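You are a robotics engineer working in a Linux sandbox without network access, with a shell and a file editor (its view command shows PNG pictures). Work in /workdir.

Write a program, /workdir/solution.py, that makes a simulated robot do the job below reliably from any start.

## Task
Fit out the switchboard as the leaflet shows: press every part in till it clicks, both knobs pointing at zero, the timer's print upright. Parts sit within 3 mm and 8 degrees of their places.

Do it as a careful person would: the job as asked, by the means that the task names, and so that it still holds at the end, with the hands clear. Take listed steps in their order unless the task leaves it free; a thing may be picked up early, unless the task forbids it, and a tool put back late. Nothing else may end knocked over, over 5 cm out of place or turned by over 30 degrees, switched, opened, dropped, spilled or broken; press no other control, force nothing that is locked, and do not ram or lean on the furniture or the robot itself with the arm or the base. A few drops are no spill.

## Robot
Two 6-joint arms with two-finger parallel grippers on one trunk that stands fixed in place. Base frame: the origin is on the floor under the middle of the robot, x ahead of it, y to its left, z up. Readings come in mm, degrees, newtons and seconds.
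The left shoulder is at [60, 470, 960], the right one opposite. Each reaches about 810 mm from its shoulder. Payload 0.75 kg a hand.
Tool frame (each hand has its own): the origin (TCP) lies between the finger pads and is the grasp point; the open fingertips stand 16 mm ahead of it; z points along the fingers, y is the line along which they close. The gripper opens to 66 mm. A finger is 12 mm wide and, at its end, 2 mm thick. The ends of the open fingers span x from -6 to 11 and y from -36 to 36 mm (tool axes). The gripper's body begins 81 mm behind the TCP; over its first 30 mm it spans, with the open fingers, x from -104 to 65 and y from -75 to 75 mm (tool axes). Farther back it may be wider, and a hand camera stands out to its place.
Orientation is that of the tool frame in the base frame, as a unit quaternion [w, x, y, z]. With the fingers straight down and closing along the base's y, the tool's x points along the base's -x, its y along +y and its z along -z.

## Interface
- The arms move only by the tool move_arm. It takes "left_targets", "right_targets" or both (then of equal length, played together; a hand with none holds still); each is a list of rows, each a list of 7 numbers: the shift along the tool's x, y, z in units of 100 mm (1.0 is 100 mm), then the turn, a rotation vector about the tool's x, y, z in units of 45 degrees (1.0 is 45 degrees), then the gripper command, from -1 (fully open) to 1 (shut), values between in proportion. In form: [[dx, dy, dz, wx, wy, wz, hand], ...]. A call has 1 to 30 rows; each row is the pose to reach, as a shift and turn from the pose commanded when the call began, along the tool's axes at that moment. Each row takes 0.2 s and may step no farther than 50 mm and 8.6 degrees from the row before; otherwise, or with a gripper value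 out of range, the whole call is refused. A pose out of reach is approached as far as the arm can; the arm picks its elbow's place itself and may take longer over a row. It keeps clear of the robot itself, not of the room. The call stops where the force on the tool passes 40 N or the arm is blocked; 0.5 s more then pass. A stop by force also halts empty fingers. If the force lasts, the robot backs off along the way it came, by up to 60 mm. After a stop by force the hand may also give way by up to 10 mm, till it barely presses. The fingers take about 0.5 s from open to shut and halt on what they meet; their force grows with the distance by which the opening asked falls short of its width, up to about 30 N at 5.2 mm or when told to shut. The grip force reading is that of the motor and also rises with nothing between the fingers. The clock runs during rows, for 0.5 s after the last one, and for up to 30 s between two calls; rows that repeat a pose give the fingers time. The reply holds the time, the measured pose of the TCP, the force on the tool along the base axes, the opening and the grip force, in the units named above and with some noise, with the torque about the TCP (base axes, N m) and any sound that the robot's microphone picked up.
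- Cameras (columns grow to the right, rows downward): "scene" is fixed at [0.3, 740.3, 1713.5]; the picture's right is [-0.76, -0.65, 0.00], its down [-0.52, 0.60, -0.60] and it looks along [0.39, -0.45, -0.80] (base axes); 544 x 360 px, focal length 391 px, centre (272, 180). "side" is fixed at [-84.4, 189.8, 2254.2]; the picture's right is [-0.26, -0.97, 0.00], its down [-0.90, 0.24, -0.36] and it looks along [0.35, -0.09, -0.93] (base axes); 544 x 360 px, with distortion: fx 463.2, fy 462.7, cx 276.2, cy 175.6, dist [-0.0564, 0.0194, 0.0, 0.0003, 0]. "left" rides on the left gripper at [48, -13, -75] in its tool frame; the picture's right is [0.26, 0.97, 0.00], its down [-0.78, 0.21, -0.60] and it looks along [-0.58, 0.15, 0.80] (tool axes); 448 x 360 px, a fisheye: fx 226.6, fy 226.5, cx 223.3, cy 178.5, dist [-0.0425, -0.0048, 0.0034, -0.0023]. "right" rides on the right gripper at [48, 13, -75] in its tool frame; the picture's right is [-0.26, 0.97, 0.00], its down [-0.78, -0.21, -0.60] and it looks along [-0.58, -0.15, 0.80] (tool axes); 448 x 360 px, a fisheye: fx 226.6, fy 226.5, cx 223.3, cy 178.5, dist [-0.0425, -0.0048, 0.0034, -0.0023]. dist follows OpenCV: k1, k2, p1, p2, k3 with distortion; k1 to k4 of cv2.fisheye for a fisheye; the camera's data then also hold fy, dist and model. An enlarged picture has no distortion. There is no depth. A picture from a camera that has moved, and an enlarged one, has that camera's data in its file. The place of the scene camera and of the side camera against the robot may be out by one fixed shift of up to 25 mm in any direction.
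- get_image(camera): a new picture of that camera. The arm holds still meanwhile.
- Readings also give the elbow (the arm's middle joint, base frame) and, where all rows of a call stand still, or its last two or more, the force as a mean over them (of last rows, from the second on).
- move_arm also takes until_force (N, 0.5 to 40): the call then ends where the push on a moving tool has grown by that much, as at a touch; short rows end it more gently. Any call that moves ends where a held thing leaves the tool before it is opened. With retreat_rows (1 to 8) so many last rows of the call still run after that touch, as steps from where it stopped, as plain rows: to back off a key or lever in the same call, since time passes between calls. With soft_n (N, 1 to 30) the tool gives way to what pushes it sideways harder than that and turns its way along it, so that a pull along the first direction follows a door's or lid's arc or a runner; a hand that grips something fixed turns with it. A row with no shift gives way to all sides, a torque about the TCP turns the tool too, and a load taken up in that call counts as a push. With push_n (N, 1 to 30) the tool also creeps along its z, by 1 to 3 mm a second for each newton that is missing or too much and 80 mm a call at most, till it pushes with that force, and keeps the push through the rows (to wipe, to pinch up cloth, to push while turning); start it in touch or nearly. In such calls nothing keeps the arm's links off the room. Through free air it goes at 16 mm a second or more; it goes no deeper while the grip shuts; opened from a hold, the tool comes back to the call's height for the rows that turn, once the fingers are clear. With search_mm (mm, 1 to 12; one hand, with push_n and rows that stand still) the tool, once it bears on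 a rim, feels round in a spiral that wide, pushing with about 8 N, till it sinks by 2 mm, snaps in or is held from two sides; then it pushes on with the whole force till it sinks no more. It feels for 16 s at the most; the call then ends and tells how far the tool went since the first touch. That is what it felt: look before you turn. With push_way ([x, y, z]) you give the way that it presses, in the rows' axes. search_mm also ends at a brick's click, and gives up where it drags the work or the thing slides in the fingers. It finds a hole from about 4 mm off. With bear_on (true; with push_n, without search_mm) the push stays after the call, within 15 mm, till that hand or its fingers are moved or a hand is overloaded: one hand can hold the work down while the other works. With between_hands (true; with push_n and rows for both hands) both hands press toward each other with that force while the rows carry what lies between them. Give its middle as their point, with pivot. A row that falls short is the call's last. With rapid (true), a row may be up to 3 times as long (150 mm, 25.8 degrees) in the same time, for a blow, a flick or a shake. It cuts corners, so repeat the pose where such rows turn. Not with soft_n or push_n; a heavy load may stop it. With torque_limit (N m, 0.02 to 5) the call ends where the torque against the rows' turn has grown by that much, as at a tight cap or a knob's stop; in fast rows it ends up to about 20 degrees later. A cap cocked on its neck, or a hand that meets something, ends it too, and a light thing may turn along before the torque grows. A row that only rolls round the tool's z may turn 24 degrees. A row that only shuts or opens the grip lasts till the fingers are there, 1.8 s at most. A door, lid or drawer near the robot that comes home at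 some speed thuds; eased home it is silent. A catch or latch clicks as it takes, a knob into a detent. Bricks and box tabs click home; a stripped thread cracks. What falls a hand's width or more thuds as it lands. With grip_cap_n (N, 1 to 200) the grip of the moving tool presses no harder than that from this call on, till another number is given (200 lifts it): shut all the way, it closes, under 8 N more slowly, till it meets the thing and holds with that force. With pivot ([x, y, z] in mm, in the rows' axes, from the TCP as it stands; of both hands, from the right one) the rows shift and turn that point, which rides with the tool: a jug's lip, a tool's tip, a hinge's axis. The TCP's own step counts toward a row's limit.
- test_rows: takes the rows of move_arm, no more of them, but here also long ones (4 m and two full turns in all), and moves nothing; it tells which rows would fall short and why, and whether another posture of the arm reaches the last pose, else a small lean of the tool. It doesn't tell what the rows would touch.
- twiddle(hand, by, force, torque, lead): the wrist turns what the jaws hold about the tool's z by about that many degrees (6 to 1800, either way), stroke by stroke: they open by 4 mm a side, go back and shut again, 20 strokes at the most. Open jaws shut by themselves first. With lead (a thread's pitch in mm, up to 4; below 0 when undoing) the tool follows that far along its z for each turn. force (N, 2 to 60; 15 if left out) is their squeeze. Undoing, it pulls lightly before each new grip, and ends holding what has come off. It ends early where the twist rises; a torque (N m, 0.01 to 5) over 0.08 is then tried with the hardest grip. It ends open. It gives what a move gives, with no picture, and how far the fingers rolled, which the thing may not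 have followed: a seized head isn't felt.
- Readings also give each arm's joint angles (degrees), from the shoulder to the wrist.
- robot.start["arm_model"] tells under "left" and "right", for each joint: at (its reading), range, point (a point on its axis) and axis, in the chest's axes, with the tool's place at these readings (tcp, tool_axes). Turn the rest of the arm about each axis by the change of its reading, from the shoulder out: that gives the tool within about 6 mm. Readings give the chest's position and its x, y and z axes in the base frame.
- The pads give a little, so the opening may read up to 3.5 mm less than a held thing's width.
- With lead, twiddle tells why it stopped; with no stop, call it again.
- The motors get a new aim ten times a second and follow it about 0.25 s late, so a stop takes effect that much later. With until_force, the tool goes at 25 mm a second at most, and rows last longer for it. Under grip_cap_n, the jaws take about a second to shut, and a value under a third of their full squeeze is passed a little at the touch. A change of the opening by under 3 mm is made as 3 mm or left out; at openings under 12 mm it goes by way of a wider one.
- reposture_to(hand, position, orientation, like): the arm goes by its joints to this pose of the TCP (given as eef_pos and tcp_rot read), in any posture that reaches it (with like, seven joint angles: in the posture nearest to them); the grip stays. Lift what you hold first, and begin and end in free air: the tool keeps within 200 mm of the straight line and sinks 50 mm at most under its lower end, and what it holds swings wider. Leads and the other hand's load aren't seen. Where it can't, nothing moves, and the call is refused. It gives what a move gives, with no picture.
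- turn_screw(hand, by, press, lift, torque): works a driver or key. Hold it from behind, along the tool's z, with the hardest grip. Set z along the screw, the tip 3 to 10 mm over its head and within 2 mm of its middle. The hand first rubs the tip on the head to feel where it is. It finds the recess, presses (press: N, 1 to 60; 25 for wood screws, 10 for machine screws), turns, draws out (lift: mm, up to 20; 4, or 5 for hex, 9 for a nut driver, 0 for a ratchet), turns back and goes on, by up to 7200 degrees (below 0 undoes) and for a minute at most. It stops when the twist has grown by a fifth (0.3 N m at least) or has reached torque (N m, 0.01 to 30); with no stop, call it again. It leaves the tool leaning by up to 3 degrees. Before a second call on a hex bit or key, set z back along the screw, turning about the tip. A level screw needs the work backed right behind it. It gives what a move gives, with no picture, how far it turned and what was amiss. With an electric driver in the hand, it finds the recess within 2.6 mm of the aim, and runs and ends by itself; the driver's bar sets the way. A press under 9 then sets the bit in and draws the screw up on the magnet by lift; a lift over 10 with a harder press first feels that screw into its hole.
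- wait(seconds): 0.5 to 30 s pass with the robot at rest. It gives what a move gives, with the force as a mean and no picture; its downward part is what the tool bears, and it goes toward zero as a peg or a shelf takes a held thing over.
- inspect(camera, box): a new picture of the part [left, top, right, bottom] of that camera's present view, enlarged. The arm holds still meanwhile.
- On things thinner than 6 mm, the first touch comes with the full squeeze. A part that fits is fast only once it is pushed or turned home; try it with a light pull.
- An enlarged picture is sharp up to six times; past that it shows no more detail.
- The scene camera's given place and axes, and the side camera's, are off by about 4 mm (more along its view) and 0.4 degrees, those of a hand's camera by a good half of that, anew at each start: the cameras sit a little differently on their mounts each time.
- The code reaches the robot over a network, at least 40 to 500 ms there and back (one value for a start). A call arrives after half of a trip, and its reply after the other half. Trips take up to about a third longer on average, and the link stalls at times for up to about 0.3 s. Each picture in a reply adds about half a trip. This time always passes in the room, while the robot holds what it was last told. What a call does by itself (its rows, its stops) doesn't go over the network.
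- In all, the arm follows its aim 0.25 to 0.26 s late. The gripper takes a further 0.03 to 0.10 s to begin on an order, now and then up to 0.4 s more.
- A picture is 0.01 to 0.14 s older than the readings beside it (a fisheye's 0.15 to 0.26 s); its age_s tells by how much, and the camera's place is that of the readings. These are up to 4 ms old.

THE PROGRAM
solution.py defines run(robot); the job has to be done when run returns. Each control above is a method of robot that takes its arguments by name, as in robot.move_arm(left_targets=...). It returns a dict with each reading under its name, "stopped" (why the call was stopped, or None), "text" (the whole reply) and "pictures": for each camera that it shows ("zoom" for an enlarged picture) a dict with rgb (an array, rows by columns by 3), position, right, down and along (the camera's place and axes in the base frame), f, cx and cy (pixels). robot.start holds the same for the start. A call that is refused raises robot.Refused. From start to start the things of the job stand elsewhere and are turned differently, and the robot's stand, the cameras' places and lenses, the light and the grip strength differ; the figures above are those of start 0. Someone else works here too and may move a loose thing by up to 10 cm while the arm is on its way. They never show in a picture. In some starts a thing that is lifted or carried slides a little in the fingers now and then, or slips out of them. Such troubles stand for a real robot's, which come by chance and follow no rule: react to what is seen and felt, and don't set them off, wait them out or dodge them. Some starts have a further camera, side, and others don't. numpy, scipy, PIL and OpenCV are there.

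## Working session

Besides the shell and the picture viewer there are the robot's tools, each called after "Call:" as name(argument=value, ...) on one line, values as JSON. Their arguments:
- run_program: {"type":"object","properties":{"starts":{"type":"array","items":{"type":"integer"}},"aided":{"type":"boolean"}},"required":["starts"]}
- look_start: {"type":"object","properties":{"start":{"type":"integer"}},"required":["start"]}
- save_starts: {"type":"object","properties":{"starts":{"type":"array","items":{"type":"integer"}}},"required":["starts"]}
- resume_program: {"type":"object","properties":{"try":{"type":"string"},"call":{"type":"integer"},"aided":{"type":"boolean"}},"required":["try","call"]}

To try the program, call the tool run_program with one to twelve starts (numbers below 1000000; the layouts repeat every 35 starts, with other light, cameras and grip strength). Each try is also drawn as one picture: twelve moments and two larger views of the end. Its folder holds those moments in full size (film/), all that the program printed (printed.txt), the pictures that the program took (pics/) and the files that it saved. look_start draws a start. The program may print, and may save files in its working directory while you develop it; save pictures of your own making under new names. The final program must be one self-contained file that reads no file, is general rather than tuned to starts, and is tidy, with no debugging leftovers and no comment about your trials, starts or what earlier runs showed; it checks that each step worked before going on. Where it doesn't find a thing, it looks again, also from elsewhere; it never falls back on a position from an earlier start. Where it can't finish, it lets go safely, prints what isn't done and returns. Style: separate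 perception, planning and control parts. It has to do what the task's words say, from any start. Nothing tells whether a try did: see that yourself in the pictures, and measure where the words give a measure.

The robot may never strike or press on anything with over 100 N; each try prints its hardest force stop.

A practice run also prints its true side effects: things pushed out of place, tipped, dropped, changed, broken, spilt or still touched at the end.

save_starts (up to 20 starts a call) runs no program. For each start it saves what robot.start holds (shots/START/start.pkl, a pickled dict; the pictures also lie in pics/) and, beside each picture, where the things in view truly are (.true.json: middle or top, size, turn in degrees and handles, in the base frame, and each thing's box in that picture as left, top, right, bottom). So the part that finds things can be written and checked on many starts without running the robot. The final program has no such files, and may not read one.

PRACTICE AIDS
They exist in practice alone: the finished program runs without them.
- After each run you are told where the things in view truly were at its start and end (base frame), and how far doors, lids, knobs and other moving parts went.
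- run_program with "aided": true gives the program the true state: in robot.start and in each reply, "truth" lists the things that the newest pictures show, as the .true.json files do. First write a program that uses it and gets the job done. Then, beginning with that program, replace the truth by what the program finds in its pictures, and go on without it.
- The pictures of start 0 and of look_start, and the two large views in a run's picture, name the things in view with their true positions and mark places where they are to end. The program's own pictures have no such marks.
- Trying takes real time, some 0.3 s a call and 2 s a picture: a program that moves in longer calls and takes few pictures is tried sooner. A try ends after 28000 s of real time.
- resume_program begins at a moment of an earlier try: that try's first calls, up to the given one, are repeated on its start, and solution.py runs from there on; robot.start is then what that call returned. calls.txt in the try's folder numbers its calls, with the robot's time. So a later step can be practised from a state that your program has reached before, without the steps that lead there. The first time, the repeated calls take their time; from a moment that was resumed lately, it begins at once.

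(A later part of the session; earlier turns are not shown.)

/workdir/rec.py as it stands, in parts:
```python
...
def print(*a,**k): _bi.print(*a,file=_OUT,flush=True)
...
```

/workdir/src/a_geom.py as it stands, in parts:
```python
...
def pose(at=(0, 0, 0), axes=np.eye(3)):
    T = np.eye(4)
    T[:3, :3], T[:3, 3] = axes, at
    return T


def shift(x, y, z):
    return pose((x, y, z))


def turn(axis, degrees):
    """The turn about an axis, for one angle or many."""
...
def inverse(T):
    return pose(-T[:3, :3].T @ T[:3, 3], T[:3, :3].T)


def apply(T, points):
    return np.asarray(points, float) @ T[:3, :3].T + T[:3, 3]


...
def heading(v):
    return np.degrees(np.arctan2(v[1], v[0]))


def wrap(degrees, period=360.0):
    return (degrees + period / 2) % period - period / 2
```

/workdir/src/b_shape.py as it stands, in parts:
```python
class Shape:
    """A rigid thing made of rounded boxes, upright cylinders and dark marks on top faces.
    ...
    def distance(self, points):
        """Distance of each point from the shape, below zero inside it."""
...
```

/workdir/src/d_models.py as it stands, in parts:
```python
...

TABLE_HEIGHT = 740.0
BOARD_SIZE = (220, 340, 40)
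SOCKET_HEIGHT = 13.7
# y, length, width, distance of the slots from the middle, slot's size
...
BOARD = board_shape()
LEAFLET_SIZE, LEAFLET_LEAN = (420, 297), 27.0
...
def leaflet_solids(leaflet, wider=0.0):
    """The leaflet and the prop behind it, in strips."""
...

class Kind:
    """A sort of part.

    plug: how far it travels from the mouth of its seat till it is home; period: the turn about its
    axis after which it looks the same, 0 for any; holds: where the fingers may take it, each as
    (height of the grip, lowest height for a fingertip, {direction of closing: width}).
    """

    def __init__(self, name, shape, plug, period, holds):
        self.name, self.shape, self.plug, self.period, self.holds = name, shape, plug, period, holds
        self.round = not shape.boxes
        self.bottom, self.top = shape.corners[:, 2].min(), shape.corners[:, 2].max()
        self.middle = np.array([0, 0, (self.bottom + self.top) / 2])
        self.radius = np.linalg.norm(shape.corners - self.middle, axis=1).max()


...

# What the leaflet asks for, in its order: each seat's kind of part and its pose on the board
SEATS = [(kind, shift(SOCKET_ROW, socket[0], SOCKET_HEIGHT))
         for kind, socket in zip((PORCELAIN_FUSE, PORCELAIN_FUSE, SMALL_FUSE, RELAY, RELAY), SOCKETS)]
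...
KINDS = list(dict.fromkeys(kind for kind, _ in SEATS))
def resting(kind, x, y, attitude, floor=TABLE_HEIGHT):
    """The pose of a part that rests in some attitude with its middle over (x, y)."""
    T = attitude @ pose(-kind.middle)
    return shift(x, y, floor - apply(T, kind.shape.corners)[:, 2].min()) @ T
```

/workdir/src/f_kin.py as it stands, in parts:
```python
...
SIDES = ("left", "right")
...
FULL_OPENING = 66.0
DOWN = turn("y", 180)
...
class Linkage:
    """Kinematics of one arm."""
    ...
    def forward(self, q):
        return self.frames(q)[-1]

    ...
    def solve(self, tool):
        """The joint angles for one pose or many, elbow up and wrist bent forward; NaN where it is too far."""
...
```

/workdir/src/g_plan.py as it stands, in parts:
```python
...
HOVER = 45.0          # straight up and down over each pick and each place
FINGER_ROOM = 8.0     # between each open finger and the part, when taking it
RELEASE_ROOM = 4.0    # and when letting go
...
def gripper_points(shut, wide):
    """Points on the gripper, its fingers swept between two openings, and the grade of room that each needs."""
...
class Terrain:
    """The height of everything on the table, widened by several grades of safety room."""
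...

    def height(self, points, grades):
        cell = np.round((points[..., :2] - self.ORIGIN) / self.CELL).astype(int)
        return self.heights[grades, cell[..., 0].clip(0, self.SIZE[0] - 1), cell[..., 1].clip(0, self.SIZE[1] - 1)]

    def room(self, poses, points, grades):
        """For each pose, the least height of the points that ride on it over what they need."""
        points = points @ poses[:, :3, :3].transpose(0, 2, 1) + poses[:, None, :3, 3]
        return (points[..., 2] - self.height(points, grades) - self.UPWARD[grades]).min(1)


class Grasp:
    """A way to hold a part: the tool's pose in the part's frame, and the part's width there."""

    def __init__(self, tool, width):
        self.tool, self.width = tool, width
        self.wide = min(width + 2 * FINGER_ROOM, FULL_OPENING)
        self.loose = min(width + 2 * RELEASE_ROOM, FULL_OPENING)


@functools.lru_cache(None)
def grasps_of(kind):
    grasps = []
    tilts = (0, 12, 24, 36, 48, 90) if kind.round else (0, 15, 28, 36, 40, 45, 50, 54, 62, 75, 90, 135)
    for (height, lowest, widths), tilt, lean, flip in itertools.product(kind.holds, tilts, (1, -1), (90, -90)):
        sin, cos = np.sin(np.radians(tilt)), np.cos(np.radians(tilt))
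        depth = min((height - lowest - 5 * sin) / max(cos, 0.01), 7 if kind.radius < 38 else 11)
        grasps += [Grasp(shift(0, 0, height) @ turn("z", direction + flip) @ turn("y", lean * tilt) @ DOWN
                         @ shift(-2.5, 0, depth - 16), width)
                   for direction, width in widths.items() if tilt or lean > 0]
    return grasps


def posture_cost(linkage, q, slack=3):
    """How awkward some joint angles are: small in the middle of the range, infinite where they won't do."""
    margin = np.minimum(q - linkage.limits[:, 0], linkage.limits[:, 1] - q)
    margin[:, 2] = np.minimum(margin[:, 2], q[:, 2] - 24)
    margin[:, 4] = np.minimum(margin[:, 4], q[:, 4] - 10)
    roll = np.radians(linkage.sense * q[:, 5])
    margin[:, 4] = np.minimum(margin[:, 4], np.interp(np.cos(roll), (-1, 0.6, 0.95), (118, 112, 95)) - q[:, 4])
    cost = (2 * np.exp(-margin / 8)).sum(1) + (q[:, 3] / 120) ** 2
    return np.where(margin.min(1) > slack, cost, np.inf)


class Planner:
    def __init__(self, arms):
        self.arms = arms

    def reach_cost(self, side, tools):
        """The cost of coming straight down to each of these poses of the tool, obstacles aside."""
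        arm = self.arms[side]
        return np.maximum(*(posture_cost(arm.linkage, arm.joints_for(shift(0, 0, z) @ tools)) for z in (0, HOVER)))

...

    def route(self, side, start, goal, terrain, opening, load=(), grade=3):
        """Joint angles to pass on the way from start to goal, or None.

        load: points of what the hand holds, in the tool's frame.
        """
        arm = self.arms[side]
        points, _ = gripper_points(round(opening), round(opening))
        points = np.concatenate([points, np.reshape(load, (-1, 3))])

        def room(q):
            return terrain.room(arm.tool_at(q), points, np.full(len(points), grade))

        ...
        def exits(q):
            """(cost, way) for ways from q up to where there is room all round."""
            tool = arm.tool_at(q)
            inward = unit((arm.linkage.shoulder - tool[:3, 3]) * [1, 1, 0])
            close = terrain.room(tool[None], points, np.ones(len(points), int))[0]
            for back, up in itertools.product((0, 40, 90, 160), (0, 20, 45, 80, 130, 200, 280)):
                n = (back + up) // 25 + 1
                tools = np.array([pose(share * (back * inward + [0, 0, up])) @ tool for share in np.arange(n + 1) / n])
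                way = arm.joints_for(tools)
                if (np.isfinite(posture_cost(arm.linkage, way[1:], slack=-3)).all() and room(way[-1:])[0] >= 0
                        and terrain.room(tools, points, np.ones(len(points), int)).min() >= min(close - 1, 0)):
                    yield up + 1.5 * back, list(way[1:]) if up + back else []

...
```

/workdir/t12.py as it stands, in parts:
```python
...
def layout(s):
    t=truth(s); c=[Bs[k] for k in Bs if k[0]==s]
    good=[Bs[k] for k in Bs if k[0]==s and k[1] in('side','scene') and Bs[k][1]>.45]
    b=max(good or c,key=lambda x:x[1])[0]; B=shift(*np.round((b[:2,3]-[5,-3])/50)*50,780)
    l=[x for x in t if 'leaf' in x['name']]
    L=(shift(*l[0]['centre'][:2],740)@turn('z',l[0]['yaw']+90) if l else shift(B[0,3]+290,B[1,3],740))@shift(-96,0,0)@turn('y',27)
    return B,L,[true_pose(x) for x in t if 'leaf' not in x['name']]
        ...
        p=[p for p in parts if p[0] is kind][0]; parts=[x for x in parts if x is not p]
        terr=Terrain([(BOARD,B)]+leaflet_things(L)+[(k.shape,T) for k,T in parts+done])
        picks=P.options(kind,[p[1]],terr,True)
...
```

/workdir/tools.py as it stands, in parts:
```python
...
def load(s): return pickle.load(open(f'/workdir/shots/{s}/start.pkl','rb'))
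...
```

View /workdir/v/a.png

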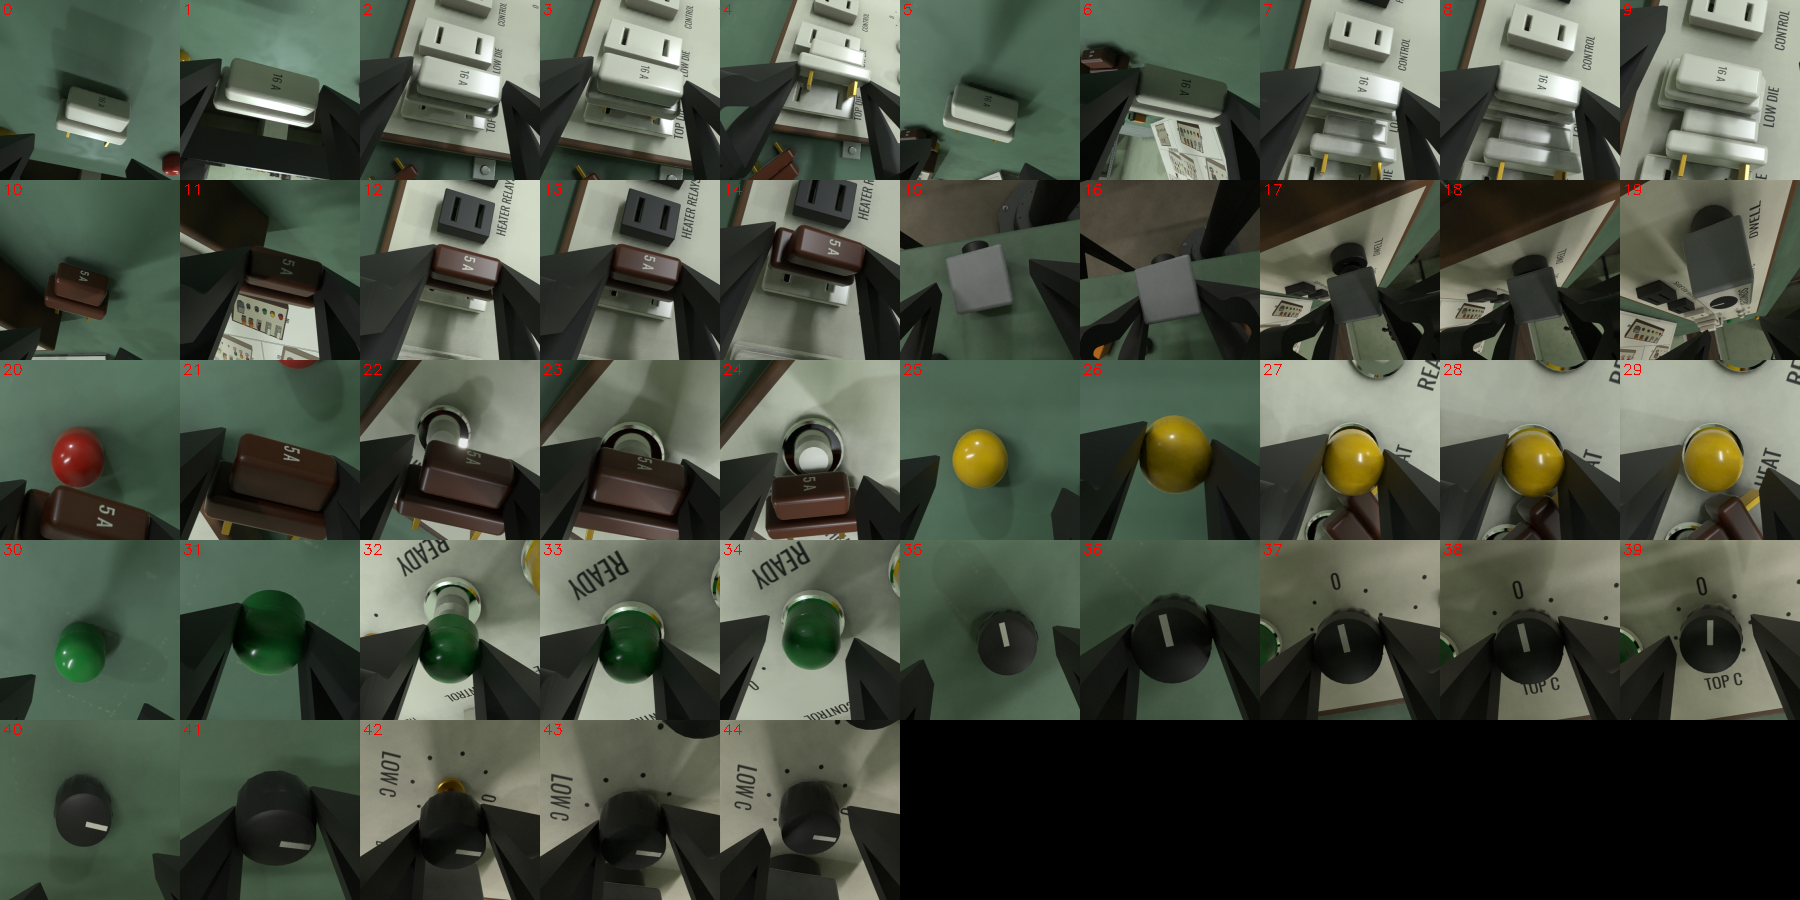

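```bash
cd /workdir && sed -i 's/terr=Terrain(\[(BOARD,B)\]+leaflet_things(L)+\[(k.shape,T) for k,T in parts+done\])/terr=Terrain([apply(T,x) for sh,T in [(BOARD,B)]+[(k.shape,T) for k,T in parts+done] for x in sh.solids]+leaflet_solids(L))/' t12.py && OMP_NUM_THREADS=1 python3 t12.py
```

```text
 0 [500. -50.]  l>    l>    l>    5.2r   >r   1.9r  0.3l  0.5l  2.3l  0.4r  0.4r 1.2s
 1 [450.  50.]   >    l>    l>    r>lr  r>lr  2.6r  0.1l  0.1l   >lr   >lr  r>lr 1.2s
 2 [450.  50.]   >    l>    l>    r>lr lr>lr  1.9r  0.1l  0.1l  0.1l  1.0r  0.6r 1.1s
 3 [450. -50.]  l>     >    l>    1.8r  3.7r  2.2r  0.3l  0.2l  0.4l  0.2r  0.2r 1.4s
 4 [450.  50.]  l>    l>     >    4.1r  r>lr  2.1r  0.1l  0.4l  0.1l  1.0r  0.5r 1.3s
 5 [500.  -0.]   >    l>    l>     >r   4.5r  1.8r  0.7l  1.5l  0.4l  0.8r  0.9r 1.1s
 6 [450. -50.]  l>    l>    l>    r>r   r>r   3.1r  0.1l   >lr  0.4l  0.3r  0.1r 1.3s
 7 [ 450. -150.] lr>    l>   lr>    r>r   r>r   1.9r  1.1l   >lr  1.5l  0.1r  0.1r 1.3s
 8 [450. -50.]  l>    l>    l>     >r   r>r   2.1r  0.9l   >lr  0.3l  0.2r  0.1r 1.2s
 9 [500.  -0.]  l>    l>    l>    r>r   3.4r  r>lr  1.5l  0.2l  0.3l  2.1r  2.2r 1.0s
10 [ 500. -100.]   >    l>     >    r>r   2.5r  2.2r  0.4l  0.7l  0.3r  0.3r  0.5r 1.0s
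11 [450. -50.]  l>    l>    l>    2.1r  r>r   2.7r  0.4l  0.2l  1.0l  0.2r  1.8r 1.2s
12 [400.  -0.]  l>    l>     >    r>lr  1.9r  2.7r  0.1l  0.8l  0.2l  0.6r  0.1r 1.2s
13 [ 450. -150.]  l>    l>    r>    r>r   r>r   3.8r   >lr  0.7l  1.6l  1.1r  0.4r 1.1s
14 [ 550. -100.]  r>    l>     >    r>r   3.2r  r>r   0.7l  0.9l  0.8r  1.3r  0.5r 0.7s
15 [ 500. -150.]  l>     >    l>     >r   r>r   2.6r  0.8l  0.3r  0.8r  0.3r  0.9r 0.8s
16 [400.  -0.]  l>    l>    l>    r>lr  r>lr  2.0r  0.1l  0.2l  2.0l  1.5r  0.6r 1.1s
17 [450. -50.]  l>    l>    l>     >r    >r   r>r   0.1l  0.3l  0.3l  0.2r  0.1r 1.0s
18 [500.   0.]  l>     >    l>    2.8r  2.0r  2.0r  0.1l  0.2l  0.3l  2.5r  0.8r 0.9s
19 [450.  50.]  l>    l>    l>    2.8r   >lr  2.0r  0.1l  0.1l  0.1l   >lr  0.4r 1.0s
20 [450. -50.]   >    l>     >     >r   r>r   2.9r  0.2l  0.2l  0.7l  0.3r  0.3r 1.2s
21 [450.  50.]   >    l>   lr>   lr>lr  r>lr  2.0r  0.1l  0.1l   >lr  0.8r  0.6r 1.3s
22 [450. -50.]  l>     >    l>    1.9r  r>r   1.9r  0.2l  0.2l  0.3l  3.2r  0.2r 1.3s
23 [500. 100.]  l>    l>    l>    r>l   r>lr  2.2r  0.1l  0.3l  2.9l  2.3r  r>l  1.2s
24 [450.  50.]  l>    l>    l>    3.2r  2.4r  2.5r  0.1l  0.1l  0.2l  1.0r  0.5r 1.3s
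25 [450.  50.]   >    l>    l>   lr>lr  2.2r  2.1r  0.3l  0.1l  0.9l  1.0r  0.5r 1.3s
26 [450.  50.]  l>     >    l>     >lr  r>lr  2.0r  0.1l  1.5l  0.2l  r>lr  0.5r 1.3s
27 [500.   0.]  l>    l>     >     >r   2.1r  2.2r  0.1l  0.2l  0.3l  0.7r  0.9r 1.2s
28 [450. 150.]  l>    l>     >    r>l   r>lr  3.0r  1.2l  0.1l  0.3l  r>lr  r>l  1.3s
29 [450. -50.] lr>    l>    l>    r>r   3.5r  2.2r  0.1l  0.8l  0.4l  1.7r  0.8r 1.4s
30 [ 450. -100.]   >    l>    l>    r>r   1.8r  3.1r  0.2l  0.4l  0.7l  0.4r  r>r  1.4s
31 [450. -50.]  l>    l>    l>    1.8r  r>r   2.1r  0.1l  0.2l  0.4l  2.2r  r>lr 1.4s
32 [400. 100.]  l>    l>    l>     >lr  2.3r  4.5r  0.9l  0.1l  0.1l  1.0r  0.7r 1.3s
33 [ 450. -150.]  l>     >    l>     >r   r>r   3.1r  0.4l  0.7l  1.9r  0.3r   >r  1.3s
34 [500.  -0.] lr>     >     >    r>r   2.0r  r>lr  0.1l  0.2l  0.4l  0.5r  0.7r 1.2s
```

```bash
cd /workdir && python3 - <<'E'
p='src/d_models.py'; s=open(p).read()
a=s.index('class Kind:'); b=s.index("# What the leaflet asks for")
s=s[:a]+'''UPRIGHT, UPSIDE_DOWN = np.eye(4), turn("x", 180)
ON_FLANK = [turn("x", -90), turn("x", 90)]
ON_END = [turn("z", 90) @ turn("y", 90), turn("z", 90) @ turn("y", -90)]


class Kind:
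    """A sort of part.

    plug: how far it travels from the mouth of its seat till it is home; period: the turn about its
    axis after which it looks the same, 0 for any; holds: where the fingers may take it, each as a
    pose with y along their closing, and the width there; stances: how it may be put down.
    """

    def __init__(self, name, shape, plug, period, holds, stances):
        self.name, self.shape, self.plug, self.period = name, shape, plug, period
        self.holds, self.stances = holds, stances
        self.round = not shape.boxes
        self.bottom, self.top = shape.corners[:, 2].min(), shape.corners[:, 2].max()
        self.middle = np.array([0, 0, (self.bottom + self.top) / 2])
        self.radius = np.linalg.norm(shape.corners - self.middle, axis=1).max()


def across(height, direction, width):
    return shift(0, 0, height) @ turn("z", direction - 90), width


def endwise(x, bottom, top):
    return shift(x, 0, (bottom + top) / 2) @ turn("x", 90), top - bottom


def all_round(height, width, top):
    return [across(height, direction, width) for direction in range(0, 180, 15)] + [endwise(0, 0, top)]


def bladed(name, base, body, blade, apart, holds, stances):
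    """A part with a base, a body on it and two blades under it; base and body end in their rounding."""
    boxes = [((0, 0, base[2] / 2), base[:3], base[3]), ((0, 0, base[2] + body[2] / 2), body[:3], body[3])]
    boxes += [((side * apart, 0, -blade[2] / 2), blade, 0.1) for side in (-1, 1)]
    top = base[2] + body[2]
    holds = holds + [endwise(0, 0, top)] + [endwise(side * apart, -blade[2], top) for side in (-1, 1)]
    return Kind(name, Shape(boxes, spacing=1.5), blade[2], 180, holds, stances)


def lens(colour):
    shape = Shape(cylinders=[(0, 0, 11.5, 0, 19.2, 6.6)], spacing=1.5)
    return Kind(colour + " lens", shape, 12, 0, all_round(10.5, 23, 19.2), [UPRIGHT])


PORCELAIN_FUSE = bladed("porcelain fuse", (58, 24, 12, 3), (46, 18, 16, 3), (2.5, 16, 12), 18,
                        [across(9.5, 0, 58), across(10, 90, 24)], [UPRIGHT] + ON_FLANK)
SMALL_FUSE = bladed("small fuse", (44, 20, 12, 3), (32, 14, 16, 3), (2.5, 12, 12), 13,
                    [across(9.5, 0, 44), across(10, 90, 20)], [UPRIGHT] + ON_FLANK)
RELAY = bladed("relay", (30, 23, 4.3, 0.6), (29, 22, 31.7, 2), (2, 17, 8), 9,
               [across(height, *way) for height in (15, 25) for way in ((0, 29), (90, 22))],
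               [UPRIGHT] + ON_FLANK + ON_END)
TIMER = Kind("timer", Shape([((0, 0, 22.5), (45, 44.5, 45), 2.7)], [(0, 0, 11.6, -10.5, 0, 0.1)], spacing=1.5),
             10.5, 360, [across(22, 0, 45), across(22, 90, 45), endwise(0, -10.5, 45)], [UPRIGHT] + ON_FLANK + ON_END)
RED_LENS, YELLOW_LENS, GREEN_LENS = lens("red"), lens("yellow"), lens("green")
KNOB = Kind("knob", Shape(cylinders=[(0, 0, 13.4, 0, 12, 1.2), (0, 0, 12.55, 1, 19.5, 0.2)],
                          patches=[((6.05, 0, 19.9), (10, 2.4), -1)], spacing=1.5), 11, 360,
            all_round(11, 27.5, 19.5), [UPRIGHT])

'''+s[b:]
s=s.replace('''TABLE_HEIGHT = 740.0
''','''TABLE_HEIGHT = 740.0
TABLE = ((-195, 430), (-455, 455))      # the table top round the board, which is bolted to it
''')
s+='''

class Part:
    def __init__(self, kind, at):
        self.kind, self.at = kind, at
        self.seat = None

    @property
    def middle(self):
        return apply(self.at, self.kind.middle)

    def solids(self):
        return [apply(self.at, solid) for solid in self.kind.shape.solids]


class Bench:
    """What is known of the things on the table."""

    def __init__(self, calibration):
        self.calibration, self.leaflet, self.parts = calibration, None, []

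    @property
    def board(self):
        return self.calibration.board()

    def fixtures(self):
        """The board, the wall behind the table, and the leaflet or all the room that it might take."""
        board = self.board
        wall = list(itertools.product((TABLE[0][1] - 10, 900), (-900, 900), (0, 900)))
        if self.leaflet is None:
            leaflet = leaflet_solids(board @ shift(130, 0, -BOARD_SIZE[2]) @ turn("y", LEAFLET_LEAN), 140)
        else:
            leaflet = leaflet_solids(self.leaflet)
        return [apply(board, solid) for solid in BOARD.solids + [wall]] + leaflet

    def solids(self, without=None):
        return self.fixtures() + [solid for part in self.parts if part is not without for solid in part.solids()]
'''
open(p,'w').write(s)

p='src/g_plan.py'; s=open(p).read()
a=s.index('class Grasp:'); b=s.index('def posture_cost')
s=s[:a]+'''class Grasp:
    """A way to hold a part: the tool's pose in the part's frame, the part's width there, and how poor a hold it is."""

    def __init__(self, tool, width, cost):
        self.tool, self.width, self.cost = tool, width, cost
        self.wide = min(width + 2 * FINGER_ROOM, FULL_OPENING)
        self.loose = min(width + 2 * RELEASE_ROOM, FULL_OPENING)


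def finger_gap(shape, tool, opening):
    return shape.distance(apply(tool, gripper_points(opening, opening)[0])).min()


@functools.lru_cache(None)
def grasps_of(kind):
    tilts = (0, 12, 24, 35, 44, 90, 135, 180) if kind.round else (
        0, 15, 28, 36, 41, 45, 49, 54, 62, 75, 90, 105, 120, 135, 150, 165, 180)
    tilts = {wrap(way * tilt) for tilt in tilts for way in (1, -1)}
    depths = ((6.5, 0), (4, 0.3)) if kind.radius < 38 else ((11, 0),)
    grasps = []
    for (hold, width), tilt, (depth, cost), flip in itertools.product(kind.holds, sorted(tilts), depths, (0, 180)):
        tool = hold @ turn("y", tilt) @ DOWN @ turn("z", flip) @ shift(-2.5, 0, depth - 16)
        grasp = Grasp(tool, width, cost + abs(hold[2, 1]) + abs(hold[0, 3]) / 20)
        if finger_gap(kind.shape, tool, width) > -0.8 and finger_gap(kind.shape, tool, width + 8) > 3:
            grasps.append(grasp)
    return grasps


'''+s[b:]
a=s.index('class Planner:'); b=s.index('    def route(')
s=s[:a]+'''class Move:
    """One part's way in one hand: taken with the tool at take, and put down at put, or seated there."""

    def __init__(self, part, side, grasp, twist, put, stops, cost):
        self.part, self.side, self.grasp, self.twist = part, side, grasp, twist
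        self.put, self.stops, self.cost = put, stops, cost

    @property
    def take(self):
        return twisted(self.part.at, self.twist) @ self.grasp.tool


def twisted(T, degrees):
    """A pose turned about the vertical."""
    return pose(T[:3, 3], (turn("z", degrees) @ T)[:3, :3])


class Planner:
    STOP_COST = 3.0     # of putting a part down on the way
    TWISTS = (0, -10, 10, -20, 20)

    def __init__(self, arms, bench):
        self.arms, self.bench = arms, bench

    def hand_costs(self, side, tools, spans, terrain):
        """The cost of the hand's coming straight down to each pose, its fingers sweeping that span of openings."""
        arm = self.arms[side]
        cost = (np.degrees(np.arccos(np.clip(-tools[:, 2, 2], -1, 1))) / 60) ** 2
        cost += np.maximum(*(posture_cost(arm.linkage, arm.joints_for(shift(0, 0, z) @ tools)) for z in (0, HOVER)))
        for span in np.unique(spans[np.isfinite(cost)], axis=0):
            points, grades = gripper_points(*span)
            live = np.flatnonzero(np.isfinite(cost) & (spans == span).all(1))
            for some in np.array_split(live, len(live) // 300 + 1):
                tight, roomy = terrain.room(tools[some], points, grades, grades + (grades > 0))
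                cost[some] += np.where(tight > 0, np.clip(-roomy / 12, 0, 1.5), np.inf)
        return cost

    def grip_costs(self, kind, places, terrain, taking, wanted=None):
        """The cost of having a hand on a part, for each place of the part (rows) and each arm and grasp (columns)."""
        grasps, places = grasps_of(kind), np.array(places)
        tools = np.array([grasp.tool for grasp in grasps])
        spans = np.array([(grasp.width, grasp.wide if taking else grasp.loose) for grasp in grasps])
        heights = np.einsum("pi,gij->pgj", places[:, 2, :3], tools[:, :3, :3])
        level = (heights[..., 2] < -np.cos(np.radians(57))) & (abs(heights[..., 1]) < 0.2)
        costs = np.full((len(places), len(SIDES), len(grasps)), np.inf)
        for i, side in enumerate(SIDES):
            p, g = np.nonzero(level if wanted is None else level & wanted.reshape(len(SIDES), -1)[i])
            costs[p, i, g] = self.hand_costs(side, places[p] @ tools[g], spans[g], terrain)
        return (costs + [grasp.cost for grasp in grasps]).reshape(len(places), -1)

    def take_costs(self, part, terrain):
        """Cost and twist for each arm and grasp; a part that is taken askew turns as the fingers shut."""
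        kind, grasps = part.kind, grasps_of(part.kind)
        places = [twisted(part.at, twist) for twist in self.TWISTS]
        costs = self.grip_costs(kind, places, terrain, True) + abs(np.array(self.TWISTS))[:, None] / 7
        for row, column in zip(*np.nonzero(np.isfinite(costs))):
            grasp = grasps[column % len(grasps)]
            if row and finger_gap(kind.shape, inverse(part.at) @ places[row] @ grasp.tool, grasp.wide) < 3:
                costs[row, column] = np.inf
        return costs.min(0), np.array(self.TWISTS)[costs.argmin(0)]

    def free_spots(self, kind, terrain):
        """Places on the table with room for a part, spread out, the handiest first."""
        grid = np.array(list(itertools.product(*(range(low + 40, high - 39, 10) for low, high in TABLE), [0])))
        spots = apply(self.bench.board, grid)[:, :2]
        room = terrain.clearance(spots)
        reaches = np.array([np.linalg.norm(spots - arm.linkage.shoulder[:2], axis=1) for arm in self.arms.values()])
        for_one = np.minimum(room, 100) - 0.25 * abs(reaches.min(0) - 400)
        for_both = np.minimum(room, 60) - 0.5 * reaches.max(0)
        chosen, free = [], (room > kind.radius + 8) & (reaches.min(0) < 640)
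        for score in itertools.islice(itertools.cycle((for_one, for_both)), 20):
            if free.any():
                chosen.append(spots[np.argmax(np.where(free, score, -np.inf))])
                free &= np.linalg.norm(spots - chosen[-1], axis=1) > 50
        return chosen

    def plan(self, part, seat, terrain, aside=False, later=None):
        """The first move on a part's cheapest way to its seat, or None.

        With aside the part is put down on the table at least once, at a place from which it can be
        taken among the obstacles of later.
        """
        kind, grasps, later = part.kind, grasps_of(part.kind), later or terrain
        take, twists = self.take_costs(part, terrain)
        if not np.isfinite(take).any():
            return None
        goals = [self.bench.board @ seat @ turn("z", angle) for angle in range(0, 360, kind.period or 15)]
        costs = self.grip_costs(kind, shift(0, 0, -1) @ goals, later, False)
        onward, puts = costs.min(0), [goals[row] for row in costs.argmin(0)]
        moves = []

        def best_move(stops):
            column = np.argmin(take + onward)
            return Move(part, SIDES[column // len(grasps)], grasps[column % len(grasps)], twists[column],
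                        puts[column], stops, take[column] + onward[column])

        if not aside:
            moves.append(best_move(0))
        if aside or moves[0].cost > self.STOP_COST + 2:
            places = [resting(kind, *spot, turn("z", angle) @ stance) for spot in self.free_spots(kind, later)
                      for stance in kind.stances for angle in range(0, 360, 30 if kind.round else 20)]
            wanted = np.isfinite(take) | np.isfinite(onward)
            costs = self.grip_costs(kind, places, later, True, wanted)
            for stops in (1, 2):
                if stops == 2:
                    if min(move.cost for move in moves) < 2 * self.STOP_COST + 4:
                        break
                    costs = self.grip_costs(kind, places, later, True)
                    onward = (costs + (costs + direct).min(1)[:, None]).min(0) + self.STOP_COST
                direct = onward
                through = costs + (costs + onward).min(1)[:, None] + self.STOP_COST
                onward, puts = through.min(0), [places[row] for row in through.argmin(0)]
                moves.append(best_move(stops))
        move = min(moves, key=lambda move: move.cost)
        return move if np.isfinite(move.cost) else None

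'''+s[b:]
s=s.replace('''    def room(self, poses, points, grades):
        """For each pose, the least height of the points that ride on it over what they need."""
        points = points @ poses[:, :3, :3].transpose(0, 2, 1) + poses[:, None, :3, 3]
        return (points[..., 2] - self.height(points, grades) - self.UPWARD[grades]).min(1)
''','''    def room(self, poses, points, *gradings):
        """For each pose, the least height of the points that ride on it over what their grades ask."""
        points = points @ poses[:, :3, :3].transpose(0, 2, 1) + poses[:, None, :3, 3]
        cells = self._cells(points)
        rooms = [(points[..., 2] - self.heights[(grades, *cells)] - self.UPWARD[grades]).min(1) for grades in gradings]
        return rooms if len(rooms) > 1 else rooms[0]

    def clearance(self, spots):
        """How far each spot is from the nearest thing on the table."""
        bare = (self.heights[0] <= TABLE_HEIGHT).astype(np.uint8)
        return cv2.distanceTransform(bare, cv2.DIST_L2, 5)[self._cells(spots)] * self.CELL
''').replace('''    def height(self, points, grades):
        cell = np.round((points[..., :2] - self.ORIGIN) / self.CELL).astype(int)
        return self.heights[grades, cell[..., 0].clip(0, self.SIZE[0] - 1), cell[..., 1].clip(0, self.SIZE[1] - 1)]
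''','''    def _cells(self, points):
        return tuple(((points[..., i] - self.ORIGIN[i]) / self.CELL + 0.5).astype(int).clip(0, self.SIZE[i] - 1)
                     for i in range(2))
''').replace("np.full(len(points), grade)","grade").replace("np.ones(len(points), int)","1")
open(p,'w').write(s)
E
cat > t22.py <<'E'
from dev import *
import time
from t12 import layout,true_pose,kind_of
import t12
for n in ('KINDS','TIMER'): setattr(t12,n,globals()[n])
class FA:
    def __init__(s,side,st): s.linkage=Linkage(st['arm_model'][side],np.array([0,0,st['chest position'][2]]))
    def joints_for(s,t): return s.linkage.solve(t)
    def tool_at(s,q): return s.linkage.forward(q)
class FC:
    def __init__(s,B): s.B=B
    def board(s): return s.B
def world(s):
    B,L,parts=layout(s); B=shift(5,-5,0)@B
    for d in glob.glob(f'runs/01[78]_start{s}'):
        l=[t for x in pickle.load(open(d+'/D.pkl','rb')) for t in x['truth'] if 'leaf' in t['name']]
        if l: L=shift(*l[0]['centre'][:2],740)@turn('z',l[0]['yaw']+90)@shift(-96,0,0)@turn('y',27)
    b=Bench(FC(B)); b.leaflet=L; b.parts=[Part(k,T) for k,T in parts]
    st=load(s); return b,Planner({d:FA(d,st) for d in SIDES},b)
if __name__=='__main__':
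  print({k.name:len(grasps_of(k)) for k in KINDS})
  for s in range(int(sys.argv[1]),35,2):
    b,P=world(s); out=[]; t0=time.time()
    for kind,seat in SEATS:
        ps=[p for p in b.parts if p.kind is kind and p.seat is None]
        ms=[m for m in (P.plan(p,seat,Terrain(b.solids(p))) for p in ps) if m]
        if ms:
            m=min(ms,key=lambda m:m.cost); p=m.part; out.append('%4.1f%s%d%s'%(m.cost,m.side[0],m.stops,'t' if m.twist else 'z' if abs(m.grasp.tool[2,1])>.5 else ' '))
        else: p=ps[0]; out.append('NOPICK ' if not np.isfinite(P.take_costs(p,Terrain(b.solids(p)))[0]).any() else 'NOWAY  ')
        p.at=b.board@seat; p.seat=seat
    print('%2d'%s,*out,'%.0fs'%(time.time()-t0),flush=True)
E
export OMP_NUM_THREADS=1; (python3 t22.py 0 > o0.txt 2>&1 & python3 t22.py 1 > o1.txt 2>&1; wait); cat o0.txt o1.txt | sort -n
```

```text
 0  3.4l0   6.7l1   6.4l1   5.0r0   8.9r1z  1.9r0   0.3l0   0.5l0   2.5l0   0.4r0   0.4r0  11s
{'porcelain fuse': 536, 'small fuse': 520, 'relay': 768, 'timer': 192, 'red lens': 728, 'yellow lens': 728, 'green lens': 728, 'knob': 728}
{'porcelain fuse': 536, 'small fuse': 520, 'relay': 768, 'timer': 192, 'red lens': 728, 'yellow lens': 728, 'green lens': 728, 'knob': 728}
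 1  5.4l1   8.2l1z  6.8l1   5.0r1   4.9r1   2.6r0   0.1l0   0.1l0  NOPICK   2.7r0  NOPICK  16s
 2  3.1l0   8.4l1z 10.9l1t  5.0r1   5.0r1   1.9r0   0.1l0   0.1l0   0.1l0   0.6r0   0.9r0  19s
 3  2.7l0   8.9l1z  5.8l1   1.8r0   3.8r0   2.2r0   0.3l0   0.2l0   0.5l0   0.2r0   0.2r0  6s
 4  2.5l0   5.8l1   8.2l0t  4.1r0   4.9r1   2.1r0   0.2l0   0.4l0   0.1l0   0.6r0   1.2r0  12s
 5  5.5l1   8.2l1z  8.7l1   4.8r0   6.0r1   1.8r0   0.7l0   1.5l0   0.4l0   0.8r0   0.8r0  10s
 6  2.5l0   3.3l0   5.1l0   4.8r1   5.1r1   3.1r0   0.1l0  NOPICK   0.5l0   0.2r0   0.2r0  11s
 7  2.9l0   3.7r0   5.7l1   5.0r1   5.5r1   1.8r0   1.1l0  NOPICK   1.6l0   0.1r0   0.1r0  11s
 8  3.3l0   6.6l1   5.8l1   5.0r1   5.6r1   2.1r0   0.9l0  NOPICK   0.4l0   0.2r0   0.1r0  12s
 9  3.1l0   6.1l1   8.7l1   5.0r0t  5.0r1   4.8r1   1.5l0   0.2l0   0.4l0   0.8r0   3.6r1  10s
10  3.6l0   8.7l1  11.1l1z  2.5r0   5.8r1   2.2r0   0.5l0   0.8l0   0.3r0   0.4r0   0.5r0  9s
11  2.8l0   4.1l0   5.3l0   2.1r0   4.8r1   2.7r0   0.4l0   0.2l0   1.1l0   0.2r0   1.8r0  8s
12  4.0l0   5.8l1   7.6l1   2.5r0   5.3r1   2.7r0   0.1l0   0.8l0   0.2l0   0.2r0   1.5r0  10s
13  2.8l0   6.4l1   2.5r0   4.8r1   5.0r1   3.8r0  NOPICK   0.7l0   1.8l0   0.4r0   1.4r0  11s
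14 NOWAY   NOWAY   16.2l2z  3.8r0   5.1r1   4.7r1   0.7l0   1.1l0   0.8r0   0.7r0   2.0r0  23s
15  7.6l1  NOPICK   6.2l1   4.4r0   6.8r1t  2.6r0   0.8l0   0.3r0   0.8r0   0.3r0   0.8r0  6s
16  2.4l0   3.2l0   5.7l1   4.9r1   7.2r1   2.0r0   0.1l0   0.2l0   2.3l0   0.7r0   3.9r1  16s
17  2.8l0   6.0l1   5.8l1   7.5r1   8.5r1t  4.9r1   0.2l0   0.3l0   0.4l0   0.2r0   0.1r0  12s
18  5.5l1  NOPICK   9.1l1   2.8r0   2.1r0   2.0r0   0.2l0   0.3l0   0.3l0   0.7r0   5.8r1  5s
19  2.4l0   5.9l1   4.4l0   2.8r0   5.2r1   2.0r0   0.1l0   0.1l0   0.1l0   0.6r0  NOPICK  10s
20  5.5l1   6.4l1   9.7l1t  5.9r1  NOPICK   2.9r0   0.2l0   0.2l0   0.7l0   0.3r0   0.3r0  8s
21  5.5l1   6.3l1   7.1l1   5.0r1   4.9r1   2.0r0   0.1l0   0.1l0  NOPICK   0.9r0   0.5r0  16s
22  2.4l0   8.3r1z  6.8l1   1.9r0   4.8r1   1.9r0   0.2l0   0.2l0   0.4l0   0.3r0   1.6r0  12s
23  2.4l0   6.0l1   7.4l1   6.5r1   6.2r1   2.2r0   0.1l0   0.3l0   3.1l0   1.7r0   5.1r1  21s
24  3.6l0   5.9l1   5.9l0   2.6r0   3.2r0   2.5r0   0.1l0   0.2l0   0.2l0   0.6r0   0.6r0  7s
25  2.3l0   8.6l1z  7.4l1   2.3r0   5.1l1   2.0r0   0.3l0   0.1l0   0.9l0   0.6r0   0.7r0  12s
26  2.3l0   3.5l0   7.2l1   5.0r1  NOPICK   2.0r0   0.1l0   1.5l0   0.2l0   0.6r0   2.9r0  10s
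27  2.9l0   4.8l0  10.0l1   2.4r0  NOPICK   2.2r0   0.1l0   0.2l0   0.4l0   0.7r0   0.9r0  7s
28  2.6l0   3.5l0   9.1l1t  5.3r1   7.0r1   2.9r0   1.5l0   0.1l0   0.3l0   2.7r0   3.8r1  22s
29  2.6l0   4.0l0   5.8l1   3.5r0   4.8r1   2.1r0   0.2l0   0.8l0   0.4l0   0.2r0   4.7r1  10s
30  2.7l0   6.2r1   5.8l1   1.8r0   4.8r1   3.0r0   0.3l0   0.4l0   0.7l0   0.4r0   4.8r1  10s
31  2.5l0   4.1l0   5.0l0   1.8r0   4.8r1   2.6r0   0.2l0   0.2l0   0.4l0   2.1r0   4.7r1  10s
32  2.6l0   4.5l0   4.9l1   2.4r0  NOPICK   4.5r0   0.9l0   0.1l0   0.1l0   1.0r0   0.7r0  4s
33  2.7l0   9.0l1z  6.0l1   3.2r0t  8.8r1z  3.0r0   0.5l0   0.7l0   1.8r0   0.4r0  NOPICK  9s
34  2.6l0  11.1l1  12.0l1t  2.4r0   5.0r1   4.9r1   0.1l0   0.2l0   0.4l0   0.5r0   0.7r0  17s
```

```bash
cd /workdir && cat > t23.py <<'E'
from t22 import *
for s in range(35):
    b,P=world(s); out=[]
    for p in b.parts:
        now=P.take_costs(p,Terrain(b.solids(p)))[0].min()
        if np.isfinite(now): continue
        alone=P.take_costs(p,Terrain(b.fixtures()))[0].min()
        d=apply(inverse(b.board),p.middle); r=min(np.hypot(p.middle[0]-60,abs(p.middle[1])-470),999)
        print(s,p.kind.name,'rel',d[:2].round(),'reach %.0f'%r,'zaxis %.0f'%heading(p.at[:3,2]),'alone %.1f'%alone,'leaflet',apply(inverse(b.board),b.leaflet[:3,3])[:2].round())
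b,P=world(14); T=Terrain(b.fixtures()); gs=grasps_of(PORCELAIN_FUSE)
for kind,seat in SEATS[:2]:
  for side in SIDES:
    for g in gs:
        tl=b.board@seat@g.tool
        if tl[2,2]<-.4 and abs(tl[2,1])<.2 and g.cost==0:
            q=P.arms[side].joints_for(tl)
            if not np.isnan(q).any(): print(side,tl[:3,2],tl[2,0].round(2),q.round(),posture_cost(P.arms[side].linkage,q[None]),T.room(tl[None],*gripper_points(g.width,g.loose)))
E
OMP_NUM_THREADS=1 python3 t23.py
```

```text
1 knob rel [ 185. -158.] reach 681 zaxis 0 alone inf leaflet [189.   5.]
6 yellow lens rel [248. 188.] reach 726 zaxis 0 alone inf leaflet [189.   5.]
7 yellow lens rel [143. 167.] reach 707 zaxis 0 alone inf leaflet [216. 108.]
8 yellow lens rel [144. -25.] reach 665 zaxis 0 alone inf leaflet [189.   5.]
13 red lens rel [153.  71.] reach 670 zaxis 0 alone inf leaflet [203. -39.]
15 porcelain fuse rel [140. 207.] reach 719 zaxis -2 alone inf leaflet [189.   5.]
18 porcelain fuse rel [150. 152.] reach 677 zaxis 61 alone inf leaflet [189.   5.]
19 knob rel [ 158. -126.] reach 676 zaxis 0 alone inf leaflet [220. -79.]
20 relay rel [147.  62.] reach 713 zaxis 134 alone inf leaflet [189.   5.]
21 green lens rel [155.  12.] reach 688 zaxis 0 alone inf leaflet [189.   5.]
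26 relay rel [172. -86.] reach 711 zaxis -99 alone inf leaflet [224. -89.]
27 relay rel [ 163. -127.] reach 696 zaxis -10 alone inf leaflet [189.   5.]
32 relay rel [132. -80.] reach 659 zaxis -110 alone inf leaflet [218.  21.]
33 knob rel [ 289. -198.] reach 694 zaxis 0 alone inf leaflet [189.   5.]
left [ 0.88  0.   -0.47] -0.88 [ 50.  66.  48. -74.  45.  97.] [1.76] [-17.92]
left [ 0.88  0.   -0.47] 0.88 [ 50.  66.  48. -74.  45. -82.] [1.78] [-34.51]
left [ 0.81  0.   -0.59] -0.81 [ 49.  66.  42. -58.  46.  82.] [1.74] [-4.29]
left [ 0.81  0.   -0.59] 0.81 [ 49.  66.  44. -59.  46. -97.] [1.69] [-13.25]
left [ 0.75  0.   -0.66] -0.75 [ 48.  68.  37. -48.  49.  72.] [inf] [0.46]
left [ 0.75  0.   -0.66] 0.75 [  48.   67.   39.  -49.   49. -106.] [inf] [0.36]
left [ 0.71  0.   -0.71] -0.71 [ 47.  70.  31. -41.  53.  65.] [inf] [0.37]
left [ 0.71  0.   -0.71] 0.71 [  48.   69.   33.  -41.   52. -114.] [inf] [0.37]
left [ 0.66  0.   -0.75] -0.66 [ 47.  75.  19. -33.  60.  57.] [inf] [0.31]
left [ 0.66  0.   -0.75] 0.66 [  47.   72.   24.  -34.   58. -121.] [inf] [0.31]
right [ 0.88  0.   -0.47] -0.88 [ 50.  66.  48. -74.  45.  97.] [1.76] [-17.92]
right [ 0.88  0.   -0.47] 0.88 [ 50.  66.  48. -74.  45. -82.] [1.78] [-34.51]
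right [ 0.81  0.   -0.59] -0.81 [ 49.  66.  42. -58.  46.  82.] [1.74] [-4.29]
right [ 0.81  0.   -0.59] 0.81 [ 49.  66.  44. -59.  46. -97.] [1.69] [-13.25]
right [ 0.75  0.   -0.66] -0.75 [ 48.  68.  37. -48.  49.  72.] [inf] [0.46]
right [ 0.75  0.   -0.66] 0.75 [  48.   67.   39.  -49.   49. -106.] [inf] [0.36]
right [ 0.71  0.   -0.71] -0.71 [ 47.  70.  31. -41.  53.  65.] [inf] [0.37]
right [ 0.71  0.   -0.71] 0.71 [  48.   69.   33.  -41.   52. -114.] [inf] [0.37]
right [ 0.66  0.   -0.75] -0.66 [ 47.  75.  19. -33.  60.  57.] [inf] [0.31]
right [ 0.66  0.   -0.75] 0.66 [  47.   72.   24.  -34.   58. -121.] [inf] [0.31]
```

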